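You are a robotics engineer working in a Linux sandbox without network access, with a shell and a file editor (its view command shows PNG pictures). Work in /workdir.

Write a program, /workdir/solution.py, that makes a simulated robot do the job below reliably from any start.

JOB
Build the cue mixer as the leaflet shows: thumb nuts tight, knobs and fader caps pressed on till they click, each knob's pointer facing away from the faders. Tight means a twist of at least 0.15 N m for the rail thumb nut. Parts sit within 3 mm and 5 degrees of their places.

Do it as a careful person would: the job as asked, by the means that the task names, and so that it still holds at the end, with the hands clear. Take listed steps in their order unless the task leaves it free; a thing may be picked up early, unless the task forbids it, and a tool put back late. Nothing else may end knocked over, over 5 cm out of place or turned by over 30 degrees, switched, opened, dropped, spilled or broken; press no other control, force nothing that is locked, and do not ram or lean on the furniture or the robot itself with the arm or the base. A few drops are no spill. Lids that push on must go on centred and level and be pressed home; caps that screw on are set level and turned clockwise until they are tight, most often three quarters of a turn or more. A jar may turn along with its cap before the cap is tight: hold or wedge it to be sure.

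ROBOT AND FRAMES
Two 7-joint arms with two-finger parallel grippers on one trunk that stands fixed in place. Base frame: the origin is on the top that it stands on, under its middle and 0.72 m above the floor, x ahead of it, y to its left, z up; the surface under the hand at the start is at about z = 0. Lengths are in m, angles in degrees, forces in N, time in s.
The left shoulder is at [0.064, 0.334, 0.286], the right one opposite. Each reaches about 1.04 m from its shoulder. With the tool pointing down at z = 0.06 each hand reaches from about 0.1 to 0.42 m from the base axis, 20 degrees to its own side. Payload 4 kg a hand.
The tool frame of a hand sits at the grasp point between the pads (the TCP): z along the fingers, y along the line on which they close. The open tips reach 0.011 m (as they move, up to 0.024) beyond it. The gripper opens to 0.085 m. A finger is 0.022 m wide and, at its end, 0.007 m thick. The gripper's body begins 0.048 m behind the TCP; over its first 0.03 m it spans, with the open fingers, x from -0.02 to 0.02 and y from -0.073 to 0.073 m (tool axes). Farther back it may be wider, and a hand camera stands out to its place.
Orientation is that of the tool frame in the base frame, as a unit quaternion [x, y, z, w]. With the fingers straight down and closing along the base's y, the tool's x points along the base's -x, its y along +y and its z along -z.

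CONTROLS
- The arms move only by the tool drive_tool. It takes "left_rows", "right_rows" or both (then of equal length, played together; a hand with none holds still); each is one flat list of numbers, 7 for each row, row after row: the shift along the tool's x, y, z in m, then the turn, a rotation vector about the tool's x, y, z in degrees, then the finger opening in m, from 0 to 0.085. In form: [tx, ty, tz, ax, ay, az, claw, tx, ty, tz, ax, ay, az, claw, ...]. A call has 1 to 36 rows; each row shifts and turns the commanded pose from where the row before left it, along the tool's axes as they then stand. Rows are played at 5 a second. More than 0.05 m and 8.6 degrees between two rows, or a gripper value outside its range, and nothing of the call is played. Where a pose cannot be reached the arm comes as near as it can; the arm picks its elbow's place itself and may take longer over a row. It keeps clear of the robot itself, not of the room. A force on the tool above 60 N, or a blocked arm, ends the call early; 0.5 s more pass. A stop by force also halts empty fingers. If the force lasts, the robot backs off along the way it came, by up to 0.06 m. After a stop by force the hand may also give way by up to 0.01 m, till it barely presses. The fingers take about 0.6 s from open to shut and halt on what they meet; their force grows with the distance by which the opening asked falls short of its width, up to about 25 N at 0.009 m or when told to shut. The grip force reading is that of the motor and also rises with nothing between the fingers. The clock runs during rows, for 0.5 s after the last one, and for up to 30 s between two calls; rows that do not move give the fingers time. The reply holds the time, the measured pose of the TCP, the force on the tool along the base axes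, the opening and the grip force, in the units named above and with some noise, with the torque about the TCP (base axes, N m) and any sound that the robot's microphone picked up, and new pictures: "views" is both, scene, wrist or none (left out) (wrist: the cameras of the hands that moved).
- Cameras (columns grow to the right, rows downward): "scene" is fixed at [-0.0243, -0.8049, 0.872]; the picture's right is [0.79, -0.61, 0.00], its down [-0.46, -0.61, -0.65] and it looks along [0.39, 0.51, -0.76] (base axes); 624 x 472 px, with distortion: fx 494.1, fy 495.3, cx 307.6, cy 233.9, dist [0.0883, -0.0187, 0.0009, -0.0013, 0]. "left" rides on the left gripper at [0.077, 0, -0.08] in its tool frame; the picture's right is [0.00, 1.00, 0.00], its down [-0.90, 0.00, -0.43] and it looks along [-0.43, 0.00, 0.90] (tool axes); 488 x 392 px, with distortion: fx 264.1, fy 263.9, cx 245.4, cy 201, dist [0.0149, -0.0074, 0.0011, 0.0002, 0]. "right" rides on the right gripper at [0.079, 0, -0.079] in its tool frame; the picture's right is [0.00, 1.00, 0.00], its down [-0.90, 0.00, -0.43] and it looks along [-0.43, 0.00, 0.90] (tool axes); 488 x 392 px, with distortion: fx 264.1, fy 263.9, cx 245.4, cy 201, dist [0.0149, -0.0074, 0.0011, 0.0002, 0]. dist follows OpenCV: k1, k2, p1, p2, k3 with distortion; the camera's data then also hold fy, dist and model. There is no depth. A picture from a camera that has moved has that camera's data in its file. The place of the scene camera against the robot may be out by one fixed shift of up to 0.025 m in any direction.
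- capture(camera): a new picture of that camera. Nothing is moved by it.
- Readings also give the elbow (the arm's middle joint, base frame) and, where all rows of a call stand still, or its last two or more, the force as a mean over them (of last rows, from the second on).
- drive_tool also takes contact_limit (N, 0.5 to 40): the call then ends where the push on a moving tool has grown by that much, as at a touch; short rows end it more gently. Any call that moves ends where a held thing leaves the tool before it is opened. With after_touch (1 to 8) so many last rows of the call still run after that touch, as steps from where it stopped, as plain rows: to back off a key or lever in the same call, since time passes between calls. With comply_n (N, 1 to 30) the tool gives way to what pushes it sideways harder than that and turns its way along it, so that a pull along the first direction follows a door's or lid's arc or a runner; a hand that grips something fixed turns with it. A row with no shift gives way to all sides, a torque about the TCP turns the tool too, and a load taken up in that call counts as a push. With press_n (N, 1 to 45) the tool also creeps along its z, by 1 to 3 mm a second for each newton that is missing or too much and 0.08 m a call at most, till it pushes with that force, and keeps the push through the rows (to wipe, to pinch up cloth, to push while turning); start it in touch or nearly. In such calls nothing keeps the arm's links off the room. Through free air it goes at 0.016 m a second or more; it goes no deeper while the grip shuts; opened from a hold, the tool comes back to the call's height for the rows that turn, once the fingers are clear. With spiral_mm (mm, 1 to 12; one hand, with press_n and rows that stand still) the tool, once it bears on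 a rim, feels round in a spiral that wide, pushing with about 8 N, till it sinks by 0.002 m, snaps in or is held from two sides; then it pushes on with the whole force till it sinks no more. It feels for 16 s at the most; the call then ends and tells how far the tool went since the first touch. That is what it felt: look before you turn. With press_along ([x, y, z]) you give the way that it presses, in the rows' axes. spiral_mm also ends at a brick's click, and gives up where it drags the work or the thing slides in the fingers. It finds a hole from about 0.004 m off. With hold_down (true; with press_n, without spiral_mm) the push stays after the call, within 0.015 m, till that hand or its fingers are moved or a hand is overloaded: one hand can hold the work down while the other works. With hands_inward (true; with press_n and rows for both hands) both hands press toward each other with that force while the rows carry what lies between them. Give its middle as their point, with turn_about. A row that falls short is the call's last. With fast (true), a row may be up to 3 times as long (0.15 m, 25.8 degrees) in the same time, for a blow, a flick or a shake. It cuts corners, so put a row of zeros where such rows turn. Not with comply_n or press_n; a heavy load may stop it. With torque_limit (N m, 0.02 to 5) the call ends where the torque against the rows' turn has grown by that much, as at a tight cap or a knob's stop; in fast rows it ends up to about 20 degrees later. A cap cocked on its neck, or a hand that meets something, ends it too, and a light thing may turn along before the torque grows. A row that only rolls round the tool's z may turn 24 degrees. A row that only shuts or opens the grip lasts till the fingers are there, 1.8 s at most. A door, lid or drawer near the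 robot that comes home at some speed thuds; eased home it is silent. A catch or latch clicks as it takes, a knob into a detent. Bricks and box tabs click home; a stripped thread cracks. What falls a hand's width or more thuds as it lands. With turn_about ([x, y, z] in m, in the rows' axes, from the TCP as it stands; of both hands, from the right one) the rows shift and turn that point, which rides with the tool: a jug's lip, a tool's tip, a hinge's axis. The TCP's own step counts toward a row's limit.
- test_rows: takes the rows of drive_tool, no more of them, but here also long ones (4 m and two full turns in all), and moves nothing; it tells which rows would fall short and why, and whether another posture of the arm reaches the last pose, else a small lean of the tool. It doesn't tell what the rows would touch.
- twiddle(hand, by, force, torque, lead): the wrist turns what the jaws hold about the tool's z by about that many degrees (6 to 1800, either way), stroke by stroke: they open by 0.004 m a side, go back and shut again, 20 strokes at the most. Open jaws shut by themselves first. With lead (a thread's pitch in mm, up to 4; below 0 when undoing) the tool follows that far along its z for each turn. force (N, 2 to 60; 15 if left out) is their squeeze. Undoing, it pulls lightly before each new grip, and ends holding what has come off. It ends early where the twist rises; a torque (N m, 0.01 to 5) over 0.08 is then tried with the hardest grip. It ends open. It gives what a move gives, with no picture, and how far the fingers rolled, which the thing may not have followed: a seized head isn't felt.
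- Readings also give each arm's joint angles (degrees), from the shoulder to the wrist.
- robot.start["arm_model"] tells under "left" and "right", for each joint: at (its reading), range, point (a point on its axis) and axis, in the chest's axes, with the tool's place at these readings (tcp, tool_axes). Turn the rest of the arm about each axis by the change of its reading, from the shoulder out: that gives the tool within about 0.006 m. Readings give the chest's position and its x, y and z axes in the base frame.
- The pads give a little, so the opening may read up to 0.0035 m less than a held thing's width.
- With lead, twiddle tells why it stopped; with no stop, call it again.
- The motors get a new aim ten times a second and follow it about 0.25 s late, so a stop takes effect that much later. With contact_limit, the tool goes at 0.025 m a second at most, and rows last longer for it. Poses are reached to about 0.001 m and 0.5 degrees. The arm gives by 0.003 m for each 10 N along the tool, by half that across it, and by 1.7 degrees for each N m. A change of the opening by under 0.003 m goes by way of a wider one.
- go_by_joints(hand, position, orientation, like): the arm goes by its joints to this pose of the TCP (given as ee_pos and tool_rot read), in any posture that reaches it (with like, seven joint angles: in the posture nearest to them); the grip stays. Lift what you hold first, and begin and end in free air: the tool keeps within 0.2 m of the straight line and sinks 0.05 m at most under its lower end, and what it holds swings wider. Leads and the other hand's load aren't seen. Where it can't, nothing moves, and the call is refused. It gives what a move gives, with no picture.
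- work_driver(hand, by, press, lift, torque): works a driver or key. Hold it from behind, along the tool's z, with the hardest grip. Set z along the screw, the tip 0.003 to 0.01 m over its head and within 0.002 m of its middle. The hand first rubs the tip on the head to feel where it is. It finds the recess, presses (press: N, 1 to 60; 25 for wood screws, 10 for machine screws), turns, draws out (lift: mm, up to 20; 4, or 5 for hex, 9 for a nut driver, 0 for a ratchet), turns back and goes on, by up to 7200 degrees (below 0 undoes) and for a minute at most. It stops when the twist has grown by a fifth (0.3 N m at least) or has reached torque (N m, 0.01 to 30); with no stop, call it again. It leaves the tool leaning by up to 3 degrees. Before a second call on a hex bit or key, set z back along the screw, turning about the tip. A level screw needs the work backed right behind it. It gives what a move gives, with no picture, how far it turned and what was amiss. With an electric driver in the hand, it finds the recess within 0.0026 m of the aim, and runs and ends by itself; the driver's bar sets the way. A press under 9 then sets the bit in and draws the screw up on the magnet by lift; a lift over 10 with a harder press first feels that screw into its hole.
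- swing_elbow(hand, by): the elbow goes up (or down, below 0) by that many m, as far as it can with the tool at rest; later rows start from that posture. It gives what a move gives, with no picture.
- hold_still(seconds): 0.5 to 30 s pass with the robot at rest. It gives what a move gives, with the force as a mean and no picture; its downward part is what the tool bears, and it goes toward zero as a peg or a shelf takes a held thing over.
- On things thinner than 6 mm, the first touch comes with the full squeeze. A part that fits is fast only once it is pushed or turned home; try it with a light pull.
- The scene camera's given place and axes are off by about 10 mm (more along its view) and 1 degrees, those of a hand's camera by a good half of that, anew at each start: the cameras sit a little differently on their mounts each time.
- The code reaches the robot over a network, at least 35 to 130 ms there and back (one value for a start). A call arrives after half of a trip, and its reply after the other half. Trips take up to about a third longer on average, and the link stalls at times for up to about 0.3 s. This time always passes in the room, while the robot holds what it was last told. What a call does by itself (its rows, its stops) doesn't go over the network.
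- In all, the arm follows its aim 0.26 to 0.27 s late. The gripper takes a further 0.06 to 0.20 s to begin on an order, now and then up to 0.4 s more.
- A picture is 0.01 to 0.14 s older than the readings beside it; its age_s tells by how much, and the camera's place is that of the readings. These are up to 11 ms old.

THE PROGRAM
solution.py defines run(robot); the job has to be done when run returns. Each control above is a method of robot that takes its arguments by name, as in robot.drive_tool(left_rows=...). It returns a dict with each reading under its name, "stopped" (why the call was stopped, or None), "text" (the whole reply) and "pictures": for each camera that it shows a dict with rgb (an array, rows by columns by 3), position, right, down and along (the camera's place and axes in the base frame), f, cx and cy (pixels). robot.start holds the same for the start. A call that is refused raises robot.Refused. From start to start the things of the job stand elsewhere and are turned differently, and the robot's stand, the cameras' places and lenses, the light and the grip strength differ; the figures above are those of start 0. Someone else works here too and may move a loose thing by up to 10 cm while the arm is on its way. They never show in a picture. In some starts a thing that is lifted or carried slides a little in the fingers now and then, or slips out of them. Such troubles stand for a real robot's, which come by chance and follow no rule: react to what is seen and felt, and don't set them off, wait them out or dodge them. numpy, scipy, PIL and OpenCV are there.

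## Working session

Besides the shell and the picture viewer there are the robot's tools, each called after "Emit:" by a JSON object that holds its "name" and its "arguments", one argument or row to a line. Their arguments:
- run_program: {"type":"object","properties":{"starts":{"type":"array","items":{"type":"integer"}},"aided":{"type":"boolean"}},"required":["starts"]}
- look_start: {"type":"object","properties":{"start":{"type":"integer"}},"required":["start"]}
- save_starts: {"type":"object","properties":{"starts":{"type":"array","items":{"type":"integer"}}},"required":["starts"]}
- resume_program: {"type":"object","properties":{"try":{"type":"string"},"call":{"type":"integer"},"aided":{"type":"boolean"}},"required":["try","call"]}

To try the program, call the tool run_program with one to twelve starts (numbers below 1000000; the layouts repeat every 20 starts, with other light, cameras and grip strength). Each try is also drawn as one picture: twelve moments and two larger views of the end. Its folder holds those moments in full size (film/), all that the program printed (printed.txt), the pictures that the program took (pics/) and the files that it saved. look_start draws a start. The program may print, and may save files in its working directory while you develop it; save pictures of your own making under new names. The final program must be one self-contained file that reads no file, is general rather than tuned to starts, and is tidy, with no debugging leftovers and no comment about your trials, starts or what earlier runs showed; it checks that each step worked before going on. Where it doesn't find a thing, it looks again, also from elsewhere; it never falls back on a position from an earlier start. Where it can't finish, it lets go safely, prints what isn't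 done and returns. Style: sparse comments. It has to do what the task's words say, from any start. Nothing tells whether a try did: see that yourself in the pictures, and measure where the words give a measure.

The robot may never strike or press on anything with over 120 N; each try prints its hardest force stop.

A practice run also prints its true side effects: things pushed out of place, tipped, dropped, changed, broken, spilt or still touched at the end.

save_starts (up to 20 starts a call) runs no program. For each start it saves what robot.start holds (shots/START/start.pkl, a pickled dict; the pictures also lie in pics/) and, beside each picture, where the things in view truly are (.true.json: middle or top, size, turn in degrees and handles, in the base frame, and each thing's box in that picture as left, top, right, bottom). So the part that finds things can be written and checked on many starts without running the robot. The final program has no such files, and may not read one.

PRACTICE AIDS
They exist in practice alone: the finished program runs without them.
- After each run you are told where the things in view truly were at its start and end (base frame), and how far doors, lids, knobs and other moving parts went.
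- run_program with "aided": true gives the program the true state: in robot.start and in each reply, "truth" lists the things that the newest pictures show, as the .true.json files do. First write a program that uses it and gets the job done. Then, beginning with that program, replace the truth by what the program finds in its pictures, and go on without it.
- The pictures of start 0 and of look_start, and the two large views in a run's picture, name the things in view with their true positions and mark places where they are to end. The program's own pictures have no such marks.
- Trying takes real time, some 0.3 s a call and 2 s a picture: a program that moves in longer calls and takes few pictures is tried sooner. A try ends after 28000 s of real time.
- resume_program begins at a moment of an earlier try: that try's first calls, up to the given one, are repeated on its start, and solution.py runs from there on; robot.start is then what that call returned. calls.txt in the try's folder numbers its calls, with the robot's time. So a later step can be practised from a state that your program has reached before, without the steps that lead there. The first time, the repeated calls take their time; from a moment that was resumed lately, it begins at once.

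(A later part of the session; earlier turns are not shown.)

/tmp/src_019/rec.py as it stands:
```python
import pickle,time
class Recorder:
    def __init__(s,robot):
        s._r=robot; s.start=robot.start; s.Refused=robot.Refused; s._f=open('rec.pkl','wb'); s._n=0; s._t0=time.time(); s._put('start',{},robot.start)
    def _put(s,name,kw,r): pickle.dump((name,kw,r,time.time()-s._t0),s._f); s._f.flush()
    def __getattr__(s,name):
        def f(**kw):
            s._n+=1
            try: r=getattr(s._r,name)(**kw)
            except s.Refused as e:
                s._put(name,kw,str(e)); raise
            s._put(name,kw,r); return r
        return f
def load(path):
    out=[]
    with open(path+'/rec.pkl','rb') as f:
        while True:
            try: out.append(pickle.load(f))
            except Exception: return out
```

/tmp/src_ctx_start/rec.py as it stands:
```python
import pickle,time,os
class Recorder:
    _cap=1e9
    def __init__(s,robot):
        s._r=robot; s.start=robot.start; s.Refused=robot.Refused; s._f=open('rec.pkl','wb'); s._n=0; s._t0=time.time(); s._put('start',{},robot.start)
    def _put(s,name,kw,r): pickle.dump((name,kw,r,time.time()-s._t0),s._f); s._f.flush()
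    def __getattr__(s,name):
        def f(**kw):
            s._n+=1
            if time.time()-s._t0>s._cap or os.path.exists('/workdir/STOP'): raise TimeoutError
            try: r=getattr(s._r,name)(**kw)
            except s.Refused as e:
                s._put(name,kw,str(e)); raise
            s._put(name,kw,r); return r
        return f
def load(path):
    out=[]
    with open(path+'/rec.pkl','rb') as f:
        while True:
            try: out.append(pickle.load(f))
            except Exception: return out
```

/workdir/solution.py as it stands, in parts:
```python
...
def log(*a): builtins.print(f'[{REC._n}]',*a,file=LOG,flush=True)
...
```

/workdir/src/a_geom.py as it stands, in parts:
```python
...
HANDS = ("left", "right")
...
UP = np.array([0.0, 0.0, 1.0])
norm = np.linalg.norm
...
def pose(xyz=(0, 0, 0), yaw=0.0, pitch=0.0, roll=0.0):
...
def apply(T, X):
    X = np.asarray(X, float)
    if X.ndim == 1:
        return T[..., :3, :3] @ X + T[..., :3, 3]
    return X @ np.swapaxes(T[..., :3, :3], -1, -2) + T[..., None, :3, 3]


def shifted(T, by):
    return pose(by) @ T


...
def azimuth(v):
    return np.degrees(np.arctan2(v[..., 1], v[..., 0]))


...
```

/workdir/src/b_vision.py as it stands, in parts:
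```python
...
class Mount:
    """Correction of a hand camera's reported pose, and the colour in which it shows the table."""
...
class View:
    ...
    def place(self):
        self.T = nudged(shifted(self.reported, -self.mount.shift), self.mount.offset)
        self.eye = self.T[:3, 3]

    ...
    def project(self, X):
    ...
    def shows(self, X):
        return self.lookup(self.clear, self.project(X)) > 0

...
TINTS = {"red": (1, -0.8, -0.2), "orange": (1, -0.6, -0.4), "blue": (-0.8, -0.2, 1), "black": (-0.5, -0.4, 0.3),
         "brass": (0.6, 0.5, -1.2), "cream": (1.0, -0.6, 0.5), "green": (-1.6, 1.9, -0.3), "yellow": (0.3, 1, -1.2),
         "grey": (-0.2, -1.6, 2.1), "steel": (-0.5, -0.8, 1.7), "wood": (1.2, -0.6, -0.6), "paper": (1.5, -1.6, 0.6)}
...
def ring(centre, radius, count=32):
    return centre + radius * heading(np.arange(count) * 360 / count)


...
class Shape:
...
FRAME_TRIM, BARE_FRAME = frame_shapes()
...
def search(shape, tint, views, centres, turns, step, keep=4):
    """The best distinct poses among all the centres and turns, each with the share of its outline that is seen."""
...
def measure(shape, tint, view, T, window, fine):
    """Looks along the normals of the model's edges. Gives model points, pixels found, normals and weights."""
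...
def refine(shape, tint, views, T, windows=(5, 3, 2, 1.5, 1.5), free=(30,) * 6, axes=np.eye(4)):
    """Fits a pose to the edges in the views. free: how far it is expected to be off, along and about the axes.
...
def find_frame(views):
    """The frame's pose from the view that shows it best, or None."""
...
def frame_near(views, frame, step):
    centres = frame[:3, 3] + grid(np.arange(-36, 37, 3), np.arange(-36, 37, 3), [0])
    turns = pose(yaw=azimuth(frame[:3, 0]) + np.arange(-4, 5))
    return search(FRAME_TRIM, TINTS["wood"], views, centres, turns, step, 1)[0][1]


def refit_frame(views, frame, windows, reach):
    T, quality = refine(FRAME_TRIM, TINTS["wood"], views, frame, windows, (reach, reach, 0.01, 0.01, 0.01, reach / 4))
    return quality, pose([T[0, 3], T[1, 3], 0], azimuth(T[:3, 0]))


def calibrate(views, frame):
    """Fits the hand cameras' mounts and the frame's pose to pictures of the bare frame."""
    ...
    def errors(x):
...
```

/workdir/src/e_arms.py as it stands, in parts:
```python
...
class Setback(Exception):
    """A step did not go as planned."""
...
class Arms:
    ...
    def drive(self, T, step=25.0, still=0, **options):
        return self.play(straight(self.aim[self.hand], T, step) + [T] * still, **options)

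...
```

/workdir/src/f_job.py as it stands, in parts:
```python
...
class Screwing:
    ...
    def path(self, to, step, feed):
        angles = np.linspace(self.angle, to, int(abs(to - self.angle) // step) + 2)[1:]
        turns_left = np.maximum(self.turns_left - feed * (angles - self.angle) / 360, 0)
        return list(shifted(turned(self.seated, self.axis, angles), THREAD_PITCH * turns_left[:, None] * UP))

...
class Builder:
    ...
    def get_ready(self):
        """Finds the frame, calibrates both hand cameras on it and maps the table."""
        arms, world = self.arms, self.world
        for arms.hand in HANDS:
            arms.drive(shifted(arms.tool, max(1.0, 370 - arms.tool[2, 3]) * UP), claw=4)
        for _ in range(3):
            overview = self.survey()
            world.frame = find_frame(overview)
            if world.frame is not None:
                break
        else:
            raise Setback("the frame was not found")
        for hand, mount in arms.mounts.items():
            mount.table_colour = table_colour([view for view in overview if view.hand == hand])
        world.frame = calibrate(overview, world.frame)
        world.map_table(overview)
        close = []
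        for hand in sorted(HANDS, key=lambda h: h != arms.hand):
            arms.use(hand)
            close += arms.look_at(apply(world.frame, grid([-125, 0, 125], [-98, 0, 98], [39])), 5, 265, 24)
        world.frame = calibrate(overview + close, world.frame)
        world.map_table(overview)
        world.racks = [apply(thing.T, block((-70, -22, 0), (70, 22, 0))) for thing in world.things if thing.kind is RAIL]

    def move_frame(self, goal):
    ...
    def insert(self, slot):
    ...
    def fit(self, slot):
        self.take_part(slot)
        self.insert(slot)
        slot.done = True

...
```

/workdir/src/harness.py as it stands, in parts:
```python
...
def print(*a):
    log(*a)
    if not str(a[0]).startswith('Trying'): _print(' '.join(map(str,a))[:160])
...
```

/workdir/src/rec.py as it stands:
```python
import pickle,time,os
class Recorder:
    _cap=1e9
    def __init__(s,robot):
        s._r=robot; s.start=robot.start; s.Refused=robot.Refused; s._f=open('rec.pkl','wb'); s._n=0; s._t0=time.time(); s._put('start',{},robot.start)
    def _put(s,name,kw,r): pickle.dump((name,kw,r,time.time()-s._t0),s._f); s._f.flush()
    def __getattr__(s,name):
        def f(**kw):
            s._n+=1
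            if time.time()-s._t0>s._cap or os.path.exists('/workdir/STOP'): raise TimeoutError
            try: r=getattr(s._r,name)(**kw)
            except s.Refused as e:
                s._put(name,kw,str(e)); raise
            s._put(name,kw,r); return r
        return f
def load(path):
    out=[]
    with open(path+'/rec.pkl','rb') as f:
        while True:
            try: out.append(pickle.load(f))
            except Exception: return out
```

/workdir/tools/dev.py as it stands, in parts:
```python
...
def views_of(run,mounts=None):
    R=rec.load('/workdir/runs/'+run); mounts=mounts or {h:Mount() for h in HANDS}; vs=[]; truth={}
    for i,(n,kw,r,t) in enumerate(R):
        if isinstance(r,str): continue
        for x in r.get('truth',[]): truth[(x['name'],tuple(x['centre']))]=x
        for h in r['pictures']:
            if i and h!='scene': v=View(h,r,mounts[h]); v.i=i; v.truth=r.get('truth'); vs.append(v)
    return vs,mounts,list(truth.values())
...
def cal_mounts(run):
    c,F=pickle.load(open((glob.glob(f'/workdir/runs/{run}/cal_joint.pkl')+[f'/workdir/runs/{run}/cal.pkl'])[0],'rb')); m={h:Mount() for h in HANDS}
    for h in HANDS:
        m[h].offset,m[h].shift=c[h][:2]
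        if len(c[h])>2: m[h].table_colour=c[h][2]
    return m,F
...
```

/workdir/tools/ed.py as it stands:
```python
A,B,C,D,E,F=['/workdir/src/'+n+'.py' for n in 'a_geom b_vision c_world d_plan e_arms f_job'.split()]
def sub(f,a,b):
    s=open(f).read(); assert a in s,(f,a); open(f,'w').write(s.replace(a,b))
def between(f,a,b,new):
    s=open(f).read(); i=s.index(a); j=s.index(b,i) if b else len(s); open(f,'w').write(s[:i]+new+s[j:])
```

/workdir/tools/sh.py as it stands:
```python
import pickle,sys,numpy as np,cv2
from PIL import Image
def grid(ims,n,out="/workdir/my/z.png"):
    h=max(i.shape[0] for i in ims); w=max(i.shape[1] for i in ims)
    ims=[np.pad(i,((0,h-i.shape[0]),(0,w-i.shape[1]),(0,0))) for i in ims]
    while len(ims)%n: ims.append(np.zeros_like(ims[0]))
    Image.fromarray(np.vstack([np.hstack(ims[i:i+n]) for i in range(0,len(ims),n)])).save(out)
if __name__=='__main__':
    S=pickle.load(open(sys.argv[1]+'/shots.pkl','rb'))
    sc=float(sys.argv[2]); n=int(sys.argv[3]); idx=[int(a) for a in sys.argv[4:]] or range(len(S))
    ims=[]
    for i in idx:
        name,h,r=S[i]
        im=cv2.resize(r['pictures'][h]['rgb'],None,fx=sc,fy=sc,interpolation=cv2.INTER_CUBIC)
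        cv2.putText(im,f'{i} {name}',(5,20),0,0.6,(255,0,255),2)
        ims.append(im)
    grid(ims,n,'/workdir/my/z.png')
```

```bash
cd /workdir; sed -n 152,166p src/b_vision.py; sed -n 204,362p src/b_vision.py
```

```text
def frame_shapes():
    """The frame by the marks that stay in view all through the job, and by all that it shows while it is empty."""
    trim = [line((100, -92.75, 38.6), (-100, -92.75, 38.6), RIM, 20), line((-100, -98.95, 38.6), (100, -98.95, 38.6), RIM, 20),
            line((-100, 100.05, 37.8), (100, 100.05, 37.8), EDGE, 16)]
    bare = [circle((x, y, 41.3), 7.25) for x, y in STUDS] + [line((x, -12, 12), (x, 43, 12), LIGHT_LINE) for x in BAYS]
    for s in (-1, 1):
        trim += [line((s * 117.55, s * 66, 38.3), (s * 117.55, -s * 66, 38.3), RIM, 16),
                 line((s * 128, -s * 90, 38.3), (s * 128, s * 90, 38.3), RIM, 16)]
        bare += [line((s * 86.55, -65, 37.7), (s * 86.55, 65, 37.7), count=14),
                 line((-80, s * 71.35, 38), (80, s * 71.35, 38), count=14)]
    body = block((-128, -101, 3), (128, 101, 39), 7)
    solid = [body[body[:, 2] > 3]] + [lathe([(3, 50), (3, 59)], 6) + (x, y, 0) for x, y in STUDS]
    return Shape(None, trim, solid), Shape(None, trim + bare, solid)


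def edge_maps(view, tint, low, high, spread):
    """For 16 directions, how clearly the tint falls off that way, within a window of the picture."""
    window = np.s_[low[1]:high[1], low[0]:high[0]]
    f = cv2.GaussianBlur(log_colour(view.rgb[window]) @ np.float32(tint), (0, 0), 0.9)
    gx, gy = cv2.Sobel(f, -1, 1, 0) / -8, cv2.Sobel(f, -1, 0, 1) / -8
    size = np.hypot(gx, gy) + 1e-6
    strength = size / (size + 0.05)
    kernel = cv2.getStructuringElement(cv2.MORPH_ELLIPSE, (2 * spread + 1,) * 2)
    maps = np.array([cv2.dilate(strength * np.clip((gx * c + gy * s) / size, 0, 1) ** 6, kernel)
                     for c, s, _ in heading(np.arange(16) * 22.5).astype(np.float32)])
    maps[:, view.clear[window] == 0] = 0.25
    return maps


def search(shape, tint, views, centres, turns, step, keep=4):
    """The best distinct poses among all the centres and turns, each with the share of its outline that is seen."""
    middle = centres.mean(0)
    scores = np.zeros((len(turns), len(centres)), np.float32)
    for view in views:
        at = view.project(centres)
        reach = 1.6 * shape.radius * view.scale(middle) + 4
        low = np.clip(at.min(0) - reach, 0, view.size - 8).astype(int)
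        high = np.clip(at.max(0) + reach, low + 8, view.size).astype(int)
        pad = int(min(2 * reach, 120))
        maps = edge_maps(view, tint, low, high, int(0.6 * step * view.scale(middle)))
        maps = np.pad(maps, ((0, 0), (pad, pad), (pad, pad)), constant_values=0.25)
        stride = np.array([1, maps.shape[2]])
        moves = (at - view.project(middle)).round().astype(int) @ stride
        for i, turn in enumerate(turns):
            _, uv, normal, kind = shape.edges(view, shifted(turn, middle))
            way = (azimuth(normal) / 22.5).round().astype(int) % 16
            start = (way * maps[0].size + (uv - low + pad).round().astype(int) @ stride)[kind == RIM]
            if len(start):
                scores[i] += maps.take(start[:, None] + moves, mode="clip").mean(0)
    where, best = scores.argmax(1), scores.max(1) / len(views)
    found = []
    for i in np.argsort(-best):
        T = shifted(turns[i], centres[where[i]])
        if all(turn_between(T, U) > 25 or norm(T[:3, 3] - U[:3, 3]) > 4 * step for _, U in found):
            found.append((best[i], T))
            if len(found) == keep:
                break
    return found


def measure(shape, tint, view, T, window, fine):
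    """Looks along the normals of the model's edges. Gives model points, pixels found, normals and weights."""
    X, uv, normal, kind = shape.edges(view, T)
    use = (view.lookup(view.clear, uv) > 0) & (fine | (kind == RIM))
    X, uv, normal, kind = X[use], uv[use], normal[use], kind[use, None]
    if not len(X):
        return X, uv, normal, np.zeros(0)
    steps = np.arange(-window - 4, window + 4.01, 0.25)
    colours = view.sample(uv[:, None] + steps[:, None] * normal[:, None])
    response = fall = -4 * ndimage.gaussian_filter1d(log_colour(colours) @ tint, 3.2, axis=1, order=1)
    if fine:
        grey = colours.mean(2)
        level = grey.mean(1, keepdims=True)
        slope = 4 * norm(ndimage.gaussian_filter1d(colours, 2.4, axis=1, order=1), axis=2) / (level + 10)
        width = np.clip(3.4 * view.scale(T[:3, 3]), 4.5, 8)
        ridge = -3 * width ** 2 * ndimage.gaussian_filter1d(grey - level, width, axis=1, order=2) / (level + 10)
        rising = np.gradient(grey, axis=1) > 0
        response = np.select([kind == RIM, kind == EDGE, kind == LIGHTER, kind == LIGHT_LINE],
                             [slope * np.clip(0.4 + fall / 0.04, 0, 1), slope, slope * rising, ridge], -ridge)
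    response, steps = response[:, 16:-16], steps[16:-16]
    inner = response[:, 1:-1]
    peaks = np.where((inner >= response[:, :-2]) & (inner > response[:, 2:]), inner, 0)
    k = (peaks / (1 + (steps[1:-1] / window) ** 2)).argmax(1)
    rows = np.arange(len(k))
    a, b, c = response[rows, k], response[rows, k + 1], response[rows, k + 2]
    offset = steps[k + 1] + np.clip(0.125 * (a - c) / np.minimum(a - 2 * b + c, -1e-9), -0.25, 0.25)
    return X, uv + offset[:, None] * normal, normal, np.clip(peaks[rows, k] / 0.05 - 0.3, 0, 1)


def refine(shape, tint, views, T, windows=(5, 3, 2, 1.5, 1.5), free=(30,) * 6, axes=np.eye(4)):
    """Fits a pose to the edges in the views. free: how far it is expected to be off, along and about the axes.

    Gives the pose and the share of the model's edges that agree with the pictures."""
    pivot = shifted(axes, T[:3, 3] - axes[:3, 3])
    start, moved, quality = inv(pivot) @ T, np.zeros(6), 0.0
    prior = np.diag(0.25 / np.square(free))
    for window in windows:
        found = [measure(shape, tint, view, T, window, window <= 2) for view in views]
        weight = np.concatenate([f[3] for f in found])
        if weight.sum() < 5:
            return T, 0.0
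        poses = np.array([nudged(pivot, moved + d) @ start for d in np.r_[np.zeros((1, 6)), 0.01 * np.eye(6)]])
        errors = np.hstack([((view.project(apply(poses, X)) - uv) * normal).sum(-1)
                            for view, (X, uv, normal, _) in zip(views, found)])
        error, J, step = errors[0], (errors[1:] - errors[0]).T / 0.01, np.zeros(6)
        for softness in (window, window / 2, window / 4, window / 4):
            w = weight / (1 + ((error + J @ step) / softness) ** 2)
            step = -np.linalg.solve((J.T * w) @ J + prior, (J.T * w) @ error + prior @ moved)
        moved += step
        T = nudged(pivot, moved) @ start
        quality = float(np.mean(weight * np.exp(-((error + J @ step) / 0.8) ** 2)))
    return T, quality


def find_frame(views):
    """The frame's pose from the view that shows it best, or None."""
    best = (0.5, None)
    for view in views:
        along = view.T[:3, 2]
        below = view.eye - along * (view.eye[2] - 38) / along[2]
        centres = grid(np.arange(-330, 331, 8), np.arange(-330, 331, 8), [-38]) + below
        centres = centres[view.shows(centres + 38 * UP)]
        found = search(FRAME_TRIM, TINTS["wood"], [view], centres, pose(yaw=np.arange(0, 360, 4)), 8, 1)
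        best = max([best] + found, key=lambda fit: fit[0])
    return best[1]


def frame_near(views, frame, step):
    centres = frame[:3, 3] + grid(np.arange(-36, 37, 3), np.arange(-36, 37, 3), [0])
    turns = pose(yaw=azimuth(frame[:3, 0]) + np.arange(-4, 5))
    return search(FRAME_TRIM, TINTS["wood"], views, centres, turns, step, 1)[0][1]


def refit_frame(views, frame, windows, reach):
    T, quality = refine(FRAME_TRIM, TINTS["wood"], views, frame, windows, (reach, reach, 0.01, 0.01, 0.01, reach / 4))
    return quality, pose([T[0, 3], T[1, 3], 0], azimuth(T[:3, 0]))


def calibrate(views, frame):
    """Fits the hand cameras' mounts and the frame's pose to pictures of the bare frame."""
    mounts = {view.hand: view.mount for view in views}
    for hand, mount in mounts.items():
        own = [view for view in views if view.hand == hand]
        A = np.concatenate([np.c_[view.reported[:3, :3], np.eye(3)] for view in own] + [0.05 * np.eye(6)[3:]])
        b = np.concatenate([view.reported[:3, 3] - view.tool[:3, 3] for view in own] + [np.zeros(3)])
        mount.shift = np.linalg.lstsq(A, b, rcond=None)[0][3:]
    used, found = [], []
    for view in views:
        view.place()
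        if view.shows(apply(frame, FRAME_TRIM.marks[:, :3])).mean() > 0.55:
            T, quality = refine(BARE_FRAME, TINTS["wood"], [view], frame_near([view], frame, 8), (9, 6, 4, 3, 2, 1.5),
                                (30, 30, 15, 1, 1, 5))
            if quality > 0.36:
                used.append(view)
                found.append(measure(BARE_FRAME, TINTS["wood"], view, T, 1.5, True))

    def errors(x):
        for i, mount in enumerate(mounts.values()):
            mount.offset = x[3 + 6 * i:9 + 6 * i]
        T, out = pose([x[0], x[1], 0], x[2]), [x[3:] * np.tile([0.03] * 3 + [0.3] * 3, len(mounts))]
        for view, (X, uv, normal, weight) in zip(used, found):
            view.place()
            out.append(weight * ((view.project(apply(T, X)) - uv) * normal).sum(1))
        return np.concatenate(out)

    x = np.concatenate([frame[:2, 3], [azimuth(frame[:3, 0])]] + [mount.offset for mount in mounts.values()])
    for softness in (3, 0.4, 0.2):
        x = least_squares(errors, x, loss="soft_l1" if softness > 1 else "cauchy", f_scale=softness, max_nfev=25).x
        errors(x)
        frame = pose([x[0], x[1], 0], x[2])
        found = [measure(BARE_FRAME, TINTS["wood"], view, frame, 1.5, True) for view in used]
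    for view in views:
        view.update()
    return frame
```

```bash
cd /workdir; cat > /tmp/f1.py <<'EOF'
import sys; sys.path.insert(0,'/workdir/tools')
from dev import *
vs,m,tr=views_of('034_start69'); V=[v for v in vs if v.i<=57]
print([v.i for v in V])
ims=[cv2.resize(v.rgb,None,fx=.55,fy=.55,interpolation=cv2.INTER_AREA) for v in V[:16]]
from PIL import Image
Image.fromarray(np.vstack([np.hstack(ims[i:i+4]) for i in range(0,16,4)])).save('/workdir/my/z.png')
F=find_frame(V[:16]); print(F[:3,3],azimuth(F[:3,0]))
EOF
python3 /tmp/f1.py
```

```text
[5, 7, 9, 11, 13, 15, 17, 19, 21, 23, 25, 27, 29, 31, 33, 35, 37, 39, 41, 43, 45, 49, 51, 53, 55, 57]
[ 428.42 -315.11    0.  ] 176.0
```

View /workdir/my/z.png

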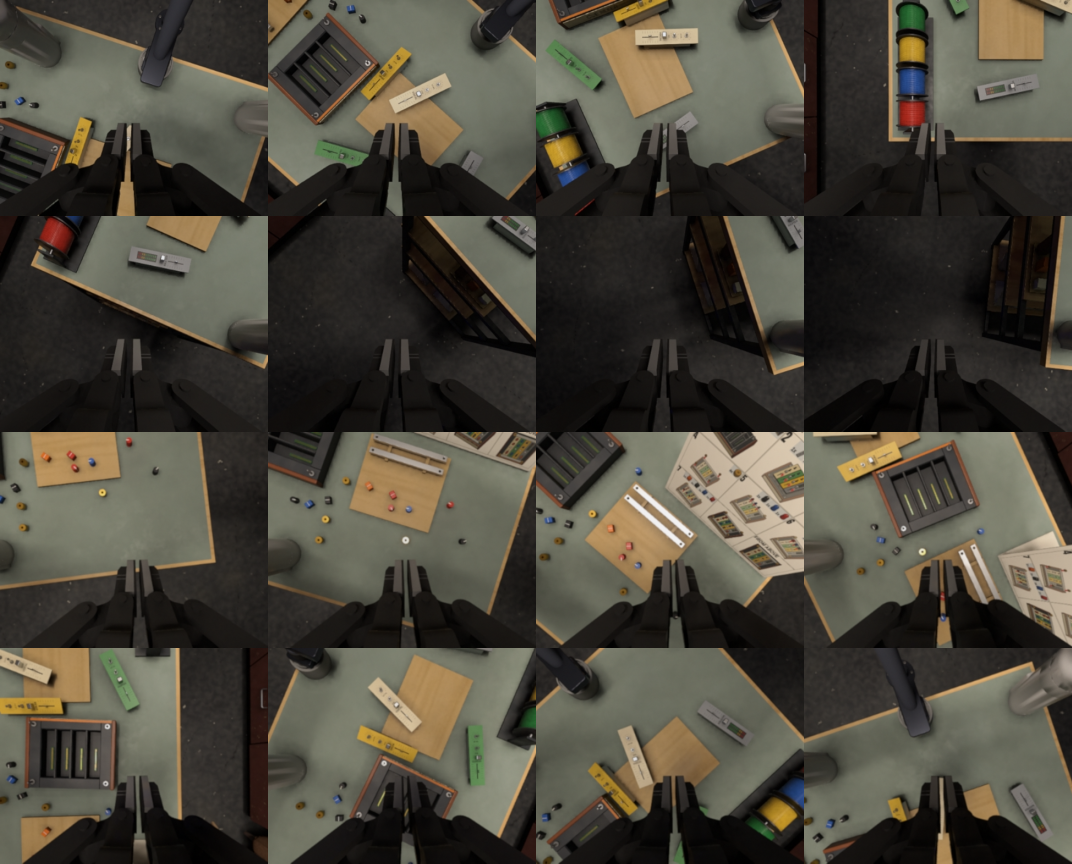

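```bash
cd /workdir; sed -n 5,72p src/b_vision.py; cat > /tmp/f1.py <<'EOF'
import sys; sys.path.insert(0,'/workdir/tools')
from dev import *
vs,m,tr=views_of('034_start69'); V=[v for v in vs if v.i<=57]
for v in V:
    along=v.T[:3,2]; below=v.eye-along*(v.eye[2]-38)/along[2]
    centres=grid(np.arange(-330,331,8),np.arange(-330,331,8),[-38])+below; centres=centres[v.shows(centres+38*UP)]
    s,T=search(FRAME_TRIM,TINTS["wood"],[v],centres,pose(yaw=np.arange(0,360,4)),8,1)[0]
    U,q=refine(BARE_FRAME,TINTS["wood"],[v],T,(9,6,4,3,2,1.5),(30,30,15,1,1,5))
    if s>.42: print(v.i,v.hand,round(s,2),T[:2,3].round(),azimuth(T[:3,0]).round(),'|',round(q,2),U[:3,3].round(),azimuth(U[:3,0]).round())
print({h:(x.offset,x.shift) for h,x in cal_mounts('034_start69')[0].items()})
EOF
python3 /tmp/f1.py
```

```text
class Mount:
    """Correction of a hand camera's reported pose, and the colour in which it shows the table."""

    def __init__(self):
        self.shift = np.zeros(3)
        self.offset = np.zeros(6)
        self.table_colour = np.zeros(3)


class View:
    def __init__(self, hand, reply, mount):
        pic = reply["pictures"][hand]
        self.hand, self.mount, self.rgb = hand, mount, np.ascontiguousarray(pic["rgb"], np.uint8)
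        self.focal, self.middle = np.array([pic["f"], pic.get("fy", pic["f"])]), np.array([pic["cx"], pic["cy"]])
        self.dist = np.array(pic.get("dist", np.zeros(5)), float)
        self.size = np.array(self.rgb.shape[1::-1])
        self.reported = pose(1000 * np.array(pic["position"]))
        self.reported[:3, :3] = Rotation.from_matrix(np.transpose([pic["right"], pic["down"], pic["along"]])).as_matrix()
        self.tool, self.opening = tool_reading(reply, hand), 1000 * reply[hand + "_opening"]
        self.update()

    def place(self):
        self.T = nudged(shifted(self.reported, -self.mount.shift), self.mount.offset)
        self.eye = self.T[:3, 3]

    def update(self):
        """Applies the mount's correction and masks the gripper."""
        self.place()
        clear = np.zeros(self.rgb.shape[:2], np.uint8)
        clear[3:-3, 3:-3] = 1
        for box in gripper_boxes(self.opening)[:8]:
            self.blank(clear, apply(self.tool, corners(*box)), 2 if self.mount.offset.any() else 24)
        self.clear = clear

    def blank(self, mask, X, border):
        if ((X - self.eye) @ self.T[:3, 2]).min() > 5:
            hull = cv2.convexHull(np.clip(self.project(X), -5000, 5000).round().astype(np.int32))
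            cv2.fillConvexPoly(mask, hull, 0)
            cv2.polylines(mask, [hull], True, 0, 2 * border + 1)

    def project(self, X):
        Y = (X - self.eye) @ self.T[:3, :3]
        depth = np.maximum(Y[..., 2], 1e-3)
        x, y = Y[..., 0] / depth, Y[..., 1] / depth
        a, b = np.clip(x, -1.1, 1.1), np.clip(y, -1.1, 1.1)
        r = a * a + b * b
        k1, k2, p1, p2, k3 = self.dist
        gain = 1 + r * (k1 + r * (k2 + r * k3))
        bent = [x * gain + 2 * p1 * a * b + p2 * (r + 2 * a * a), y * gain + p1 * (r + 2 * b * b) + 2 * p2 * a * b]
        return np.stack(bent, -1) * self.focal + self.middle

    def lookup(self, image, uv):
        at = np.clip(uv, 0, self.size - 1).round().astype(int)
        return image[at[..., 1], at[..., 0]]

    def shows(self, X):
        return self.lookup(self.clear, self.project(X)) > 0

    def sample(self, uv):
        """Colours at a 2-D array of pixel positions."""
        return cv2.remap(self.rgb.astype(np.float32), np.clip(uv, -9, 999).astype(np.float32), None, cv2.INTER_CUBIC,
                         borderMode=cv2.BORDER_REPLICATE).clip(0)

    def scale(self, X):
        """Pixels for each mm at a point."""
        return self.focal[0] / max((X - self.eye) @ self.T[:3, 2], 30.0)


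7 left 0.77 [ 428. -315.] 176.0 | 0.95 [ 417. -294.    9.] 177.0
27 right 0.73 [ 415. -272.] 176.0 | 0.89 [ 414. -280.    4.] 178.0
29 right 0.65 [ 392. -293.] 176.0 | 0.34 [ 454. -298.   59.] 178.0
37 right 0.49 [ 427. -323.] 180.0 | 0.36 [ 414. -324.    1.] 178.0
39 right 0.63 [ 404. -271.] 176.0 | 0.93 [ 415. -283.    4.] 178.0
41 right 0.53 [ 431. -352.] -4.0 | 0.24 [ 407. -334.   19.] 2.0
43 right 0.57 [ 446. -285.] 176.0 | 0.35 [ 451. -298.   58.] 178.0
45 right 0.58 [ 413. -286.] 176.0 | 0.91 [ 421. -290.    2.] 178.0
49 left 0.52 [ 431. -361.] -4.0 | 0.27 [ 427. -361.    0.] -1.0
51 left 0.57 [ 445. -292.] 176.0 | 0.37 [ 412. -303.   69.] 177.0
53 left 0.61 [ 412. -287.] 176.0 | 0.94 [ 423. -293.    8.] 177.0
55 left 0.48 [ 474. -277.] 176.0 | 0.25 [ 487. -255.  -81.] 178.0
{'left': (array([-23.24, -50.59,   8.17,   0.28,   0.19,   0.18]), array([0.12, 0.71, 0.17])), 'right': (array([-0., -0.,  0., -0., -0.,  0.]), array([ 0.62, -0.32, -1.36]))}
```

```bash
cd /workdir; nproc; free -g | head -2; du -sh runs; df -h . | tail -1; cat > /tmp/e3.py <<'EOF'
exec(open('tools/ed.py').read())
between(B,"def find_frame(views):","def frame_near(",'''def frame_in_view(shape, view, guess):
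    """How well the frame fits one view near a guess, and its pose as that camera, perhaps out of true, has it."""
    best = (0.0, guess)
    for by in [0 * UP, *ring(0 * UP, 13, 6), *ring(0 * UP, 26, 12), *ring(0 * UP, 39, 18)]:
        T, quality = refine(shape, TINTS["wood"], [view], shifted(guess, by), (9, 6, 4, 3, 2, 1.5), (30, 30, 15, 1, 1, 5))
        if quality > best[0] and abs(T[2, 3]) < 35:
            best = (quality, T)
        if best[0] > 0.75:
            break
    return best


def find_frame(shape, views):
    """The frame's pose from the view that shows it best, or None."""
    found = []
    for view in views:
        along = view.T[:3, 2]
        below = view.eye - along * (view.eye[2] - 38) / along[2]
        centres = grid(np.arange(-330, 331, 8), np.arange(-330, 331, 8), [-38]) + below
        centres = centres[view.shows(centres + 38 * UP)]
        turns = pose(yaw=np.arange(0, 360, 4))
        found += [(score, view, T) for score, T in search(FRAME_TRIM, TINTS["wood"], [view], centres, turns, 8, 2)]
    fits = [frame_in_view(shape, view, T) for _, view, T in sorted(found, key=lambda fit: -fit[0])[:6]]
    quality, T = max(fits + [(0.45, None)], key=lambda fit: fit[0])
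    return None if T is None else pose(T[:3, 3] * [1, 1, 0], azimuth(T[:3, 0]))


''')
between(B,"    used, found = [], []\n","    def errors(x):",'''    for view in views:
        view.place()
    fits = {view: frame_in_view(BARE_FRAME, view, frame) for view in views
            if view.shows(apply(frame, FRAME_TRIM.marks[:, :3])).mean() > 0.55}
    used = [view for view in fits if fits[view][0] > max(0.4, *(0.6 * fits[v][0] for v in fits if v.hand == view.hand))]
    found = [measure(BARE_FRAME, TINTS["wood"], view, fits[view][1], 1.5, True) for view in used]

''')
sub(F,"find_frame(overview)","find_frame(BARE_FRAME, overview)")
sub(F,"find_frame(views)","find_frame(FRAME_TRIM, views)")
EOF
python3 /tmp/e3.py; cat > tools/calall.py <<'EOF'
import os; os.environ['OMP_NUM_THREADS']='1'; os.environ['OPENBLAS_NUM_THREADS']='1'
import sys; sys.path.insert(0,'/workdir/tools')
from dev import *
cv2.setNumThreads(1)
from multiprocessing import Pool
def head(run):
    n=int(open(f'/workdir/runs/{run}/log.txt').read().split('] ready')[0].split('[')[-1]); f=open(f'/workdir/runs/{run}/rec.pkl','rb'); m={h:Mount() for h in HANDS}; V=[]; tr=None
    for i in range(n+1):
        r=pickle.load(f)[2]
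        if isinstance(r,str): continue
        tr=next((x for x in r.get('truth',[]) if 'frame' in x['name']),tr)
        V+=[View(h,r,m[h]) for h in r['pictures'] if i and h!='scene']
    return V,m,tr
def one(run):
    try: V,m,tr=head(run)
    except Exception as e: return None
    t=time.process_time(); O,C=V[:-10],V[-10:]; F0=find_frame(BARE_FRAME,O)
    if F0 is None: return run+' NOT FOUND'
    F1=calibrate(O,F0); F=calibrate(V,F1); m0,Fo=cal_mounts(run)
    q=[sorted(round(refine(BARE_FRAME,TINTS['wood'],[v],F,(1.5,),(.01,)*6)[1],2) for v in C if v.hand==h) for h in HANDS]
    P=np.array(tr['centre'][:2])*1000 if tr else Fo[:2,3]
    return f"{run} e0 {norm(F0[:2,3]-P):.0f} e1 {norm(F1[:2,3]-P):.0f} e {norm(F[:2,3]-P):.1f} dm {max(abs(m[h].offset-m0[h].offset).max() for h in HANDS):.2f} q {q[0][::2]} {q[1][::2]} {time.process_time()-t:.0f}s"
if __name__=='__main__':
    runs={r.split('start')[1]:r for r in sorted(os.listdir('/workdir/runs')) if os.path.exists(f'/workdir/runs/{r}/cal.pkl') and int(r[:3])>=int(sys.argv[1])}
    with Pool(2) as p:
        for x in p.imap(one,list(runs.values())):
            if x: print(x,flush=True)
EOF
time timeout 560 python3 tools/calall.py 19
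```

```text
2
               total        used        free      shared  buff/cache   available
Mem:               3           0           2           0           0           3
8.1G	runs
/dev/vda        252G   11G   72G  13% /
019_start41 e0 1 e1 1 e 0.3 dm 0.08 q [0.88, 0.89, 0.9] [0.85, 0.88, 0.9] 4s
019_start42 e0 6 e1 1 e 0.8 dm 0.26 q [0.86, 0.9, 0.91] [0.88, 0.9, 0.92] 4s
019_start43 e0 6 e1 0 e 0.7 dm 0.03 q [0.82, 0.86, 0.92] [0.88, 0.92, 0.92] 4s
019_start44 e0 6 e1 0 e 0.1 dm 0.18 q [0.9, 0.91, 0.93] [0.9, 0.91, 0.94] 4s
025_start45 e0 7 e1 3 e 0.4 dm 0.85 q [0.79, 0.87, 0.94] [0.87, 0.9, 0.94] 5s
020_start46 e0 6 e1 1 e 1.0 dm 0.02 q [0.67, 0.88, 0.91] [0.89, 0.89, 0.91] 4s
020_start47 e0 3 e1 3 e 0.6 dm 0.18 q [0.85, 0.91, 0.92] [0.83, 0.91, 0.92] 6s
025_start48 e0 4 e1 0 e 0.2 dm 0.15 q [0.93, 0.93, 0.94] [0.81, 0.91, 0.94] 5s
020_start49 e0 3 e1 3 e 0.2 dm 0.03 q [0.83, 0.87, 0.88] [0.87, 0.89, 0.91] 4s
020_start50 e0 5 e1 0 e 0.3 dm 0.34 q [0.77, 0.89, 0.92] [0.88, 0.89, 0.92] 6s
020_start51 e0 4 e1 12 e 0.3 dm 0.09 q [0.92, 0.93, 0.94] [0.92, 0.93, 0.94] 7s
020_start52 e0 5 e1 2 e 0.0 dm 0.20 q [0.88, 0.9, 0.92] [0.83, 0.91, 0.93] 4s
025_start53 e0 13 e1 1 e 0.4 dm 0.29 q [0.88, 0.9, 0.95] [0.87, 0.92, 0.94] 5s
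025_start54 e0 7 e1 14 e 0.4 dm 0.08 q [0.82, 0.9, 0.91] [0.89, 0.91, 0.92] 5s
025_start55 e0 5 e1 19 e 0.5 dm 0.20 q [0.85, 0.88, 0.94] [0.89, 0.89, 0.92] 6s
025_start56 e0 6 e1 1 e 0.4 dm 0.03 q [0.79, 0.9, 0.93] [0.85, 0.9, 0.91] 3s
025_start57 e0 5 e1 90 e 2.4 dm 1.72 q [0.16, 0.38, 0.42] [0.23, 0.4, 0.45] 6s
025_start58 e0 10 e1 1 e 0.9 dm 0.12 q [0.83, 0.88, 0.91] [0.81, 0.85, 0.9] 5s
025_start59 e0 8 e1 1 e 0.6 dm 0.02 q [0.85, 0.88, 0.9] [0.88, 0.92, 0.93] 4s
027_start60 e0 6 e1 4 e 0.7 dm 0.08 q [0.82, 0.89, 0.93] [0.77, 0.92, 0.93] 4s
027_start61 e0 1 e1 0 e 0.4 dm 0.14 q [0.87, 0.91, 0.92] [0.88, 0.91, 0.92] 4s
034_start62 e0 5 e1 1 e 0.5 dm 0.01 q [0.88, 0.89, 0.93] [0.86, 0.9, 0.92] 5s
027_start63 e0 1 e1 0 e 0.6 dm 0.07 q [0.85, 0.89, 0.91] [0.87, 0.9, 0.9] 4s
027_start64 e0 2 e1 0 e 0.2 dm 0.05 q [0.9, 0.93, 0.93] [0.85, 0.93, 0.94] 5s
034_start65 e0 5 e1 2 e 0.2 dm 0.25 q [0.82, 0.91, 0.93] [0.86, 0.91, 0.92] 6s
027_start66 e0 4 e1 0 e 0.5 dm 0.02 q [0.84, 0.87, 0.89] [0.88, 0.89, 0.92] 4s
027_start68 e0 7 e1 1 e 0.5 dm 0.06 q [0.9, 0.93, 0.94] [0.86, 0.86, 0.92] 5s
027_start73 e0 1 e1 2 e 0.0 dm 0.09 q [0.9, 0.91, 0.92] [0.86, 0.9, 0.92] 4s
027_start76 e0 3 e1 0 e 0.5 dm 0.06 q [0.89, 0.92, 0.93] [0.87, 0.9, 0.92] 3s
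027_start78 e0 4 e1 2 e 0.6 dm 0.04 q [0.83, 0.86, 0.89] [0.84, 0.88, 0.89] 5s
027_start79 e0 8 e1 1 e 0.7 dm 0.03 q [0.88, 0.91, 0.93] [0.86, 0.91, 0.93] 4s
034_start67 e0 4 e1 2 e 0.4 dm 0.14 q [0.86, 0.9, 0.93] [0.88, 0.91, 0.93] 5s
034_start69 e0 9 e1 2 e 0.3 dm 59.05 q [0.76, 0.87, 0.93] [0.79, 0.88, 0.92] 4s
034_start70 e0 7 e1 1 e 0.4 dm 0.67 q [0.71, 0.9, 0.93] [0.87, 0.91, 0.94] 6s
034_start71 e0 4 e1 36 e 0.4 dm 0.08 q [0.87, 0.92, 0.94] [0.89, 0.91, 0.94] 7s
034_start72 e0 8 e1 1 e 0.2 dm 0.03 q [0.86, 0.91, 0.93] [0.85, 0.93, 0.95] 4s
034_start74 e0 7 e1 46 e 0.3 dm 0.50 q [0.8, 0.86, 0.93] [0.76, 0.84, 0.91] 6s
034_start75 e0 9 e1 1 e 0.8 dm 0.03 q [0.85, 0.89, 0.92] [0.91, 0.93, 0.94] 4s
034_start77 e0 13 e1 39 e 0.7 dm 5.32 q [0.48, 0.74, 0.92] [0.54, 0.75, 0.93] 6s
034_start88 e0 3 e1 2 e 0.8 dm 0.03 q [0.85, 0.9, 0.92] [0.87, 0.89, 0.91] 5s
034_start93 e0 9 e1 2 e 0.3 dm 0.06 q [0.88, 0.92, 0.95] [0.86, 0.87, 0.89] 4s
real	1m42.081s
user	3m10.758s
sys	0m5.753s
```

```bash
cd /workdir; cat > /tmp/f2.py <<'EOF'
import sys; sys.path.insert(0,'/workdir/tools')
from calall import *
def fits(run):
    try: V,m,tr=head(run)
    except Exception: return []
    m0,Fo=cal_mounts(run); out=[]
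    if run=='034_start69': return []
    for v in V:
        sh=v.shows(apply(Fo,FRAME_TRIM.marks[:,:3])).mean()
        if sh>.55:
            q,T=frame_in_view(BARE_FRAME,v,Fo); uv=v.project(apply(T,FRAME_TRIM.marks[:,:3])); keep=v.mount; v.mount=m0[v.hand]; v.place()
            e=np.median(norm(uv-v.project(apply(Fo,FRAME_TRIM.marks[:,:3])),axis=1)); out.append((run,V.index(v),v.hand[0],round(sh,2),round(q,2),round(e,1),T[2,3].round()))
    return out
runs={r.split('start')[1]:r for r in sorted(os.listdir('/workdir/runs')) if os.path.exists(f'/workdir/runs/{r}/cal.pkl') and int(r[:3])>=25}
with Pool(2) as p: A=sum(p.map(fits,list(runs.values())),[])
good=[a for a in A if a[5]<2]; print(len(A),len(good),np.percentile([a[4] for a in good],[0,1,5,25,50]))
for a in A:
    if a[5]>=2 and a[4]>.38: print(*a)
EOF
time python3 /tmp/f2.py
```

```text
437 393 [0.66 0.74 0.8  0.89 0.92]
025_start45 0 r 0.66 0.47 27.5 7.0
025_start45 9 l 0.65 0.52 26.5 11.0
025_start45 16 l 0.69 0.39 45.1 32.0
025_start48 12 l 0.62 0.51 27.4 8.0
025_start53 0 l 0.69 0.43 32.9 31.0
025_start53 17 r 0.8 0.55 7.5 -8.0
025_start55 14 r 0.63 0.63 25.0 1.0
025_start56 12 r 0.6 0.78 2.5 6.0
025_start56 24 l 0.78 0.61 26.8 14.0
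025_start56 25 l 0.95 0.56 33.0 17.0
025_start57 1 r 0.63 0.5 4.9 5.0
025_start57 21 r 0.86 0.81 7.0 5.0
025_start57 22 r 0.93 0.88 5.4 5.0
025_start57 23 r 0.68 0.77 5.5 4.0
025_start57 24 r 1.0 0.94 5.2 5.0
025_start57 25 r 0.62 0.91 5.3 3.0
034_start62 12 r 0.66 0.41 31.5 21.0
034_start62 25 l 0.72 0.59 13.4 8.0
027_start63 0 l 0.63 0.55 31.2 32.0
027_start64 0 r 0.56 0.58 30.6 9.0
034_start65 0 r 0.66 0.5 27.5 8.0
034_start65 9 l 0.67 0.53 5.4 12.0
027_start68 12 l 0.62 0.51 27.6 4.0
027_start73 0 l 0.68 0.48 30.4 -22.0
027_start76 22 l 0.95 0.52 23.2 12.0
034_start67 9 l 0.61 0.52 29.4 31.0
034_start67 16 l 0.67 0.61 2.4 -2.0
034_start70 0 l 0.6 0.48 29.3 25.0
034_start70 14 r 0.56 0.79 7.5 16.0
034_start71 0 r 0.62 0.5 28.4 16.0
034_start71 9 l 0.66 0.58 26.9 17.0
034_start72 9 l 0.57 0.5 28.1 11.0
034_start75 2 l 0.57 0.77 8.0 9.0
034_start75 12 r 0.59 0.41 25.6 10.0
034_start77 1 r 0.63 0.54 34.3 31.0
034_start77 21 r 0.88 0.81 3.7 3.0
034_start77 22 r 0.94 0.89 2.2 5.0
034_start77 23 r 0.97 0.82 3.0 3.0
034_start77 24 r 0.8 0.93 3.4 4.0
034_start88 12 l 0.62 0.6 25.8 4.0
034_start93 0 l 0.68 0.52 31.1 25.0
real	0m9.016s
user	0m16.006s
sys	0m0.389s
```

```bash
cd /workdir; cat > /tmp/e4.py <<'EOF'
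exec(open('tools/ed.py').read())
sub(B,"""    used = [view for view in fits if fits[view][0] > max(0.4, *(0.6 * fits[v][0] for v in fits if v.hand == view.hand))]
""","""    used = [view for view in fits if fits[view][0] > 0.73 * max(quality for quality, _ in fits.values())]
""")
sub(B,"if best[0] > 0.75:","if best[0] > 0.82:")
sub(F,"""        for arms.hand in HANDS:
            arms.drive(""","""        for arms.hand in HANDS:
            arms.mounts[arms.hand] = Mount()
            arms.drive(""")
sub(F,"""        world.frame = calibrate(overview + close, world.frame)
""","""        world.frame = calibrate(overview + close, world.frame)
        if refit_frame(close, world.frame, (1.5,), 0.1)[0] < 0.6 - 0.05 * sum(self.mishaps.values()):
            raise Setback("the cameras do not agree on the frame")
""")
sub('/workdir/tools/calall.py',"q {q[0][::2]}","R {refit_frame(C,F,(1.5,),.1)[0]:.2f} q {q[0][::2]}")
EOF
python3 /tmp/e4.py; time timeout 560 python3 tools/calall.py 19 > /tmp/cal.txt; awk '$5>3 || $9>0.3 || $11<0.78' /tmp/cal.txt; awk '{print $11}' /tmp/cal.txt | sort | tr '\n' ' '
```

```text
025_start45 e0 7 e1 3 e 0.4 dm 0.85 R 0.90 q [0.79, 0.87, 0.94] [0.87, 0.9, 0.94] 6s
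025_start57 e0 5 e1 4 e 0.4 dm 4.63 R 0.87 q [0.86, 0.89, 0.91] [0.74, 0.89, 0.92] 5s
027_start60 e0 6 e1 4 e 0.7 dm 0.09 R 0.92 q [0.82, 0.89, 0.93] [0.78, 0.92, 0.93] 5s
034_start69 e0 9 e1 2 e 0.3 dm 59.09 R 0.90 q [0.76, 0.87, 0.93] [0.75, 0.88, 0.92] 4s
034_start77 e0 13 e1 10 e 0.5 dm 5.09 R 0.92 q [0.86, 0.91, 0.92] [0.8, 0.89, 0.92] 5s
0.84 0.86 0.87 0.87 0.87 0.87 0.88 0.88 0.88 0.88 0.88 0.89 0.89 0.89 0.89 0.89 0.89 0.89 0.89 0.90 0.90 0.90 0.90 0.90 0.90 0.90 0.90 0.90 0.90 0.91 0.91 0.91 0.91 0.91 0.92 0.92 0.92 0.92 0.92 0.92 0.94 
real	1m39.381s
user	3m9.340s
sys	0m5.501s
```

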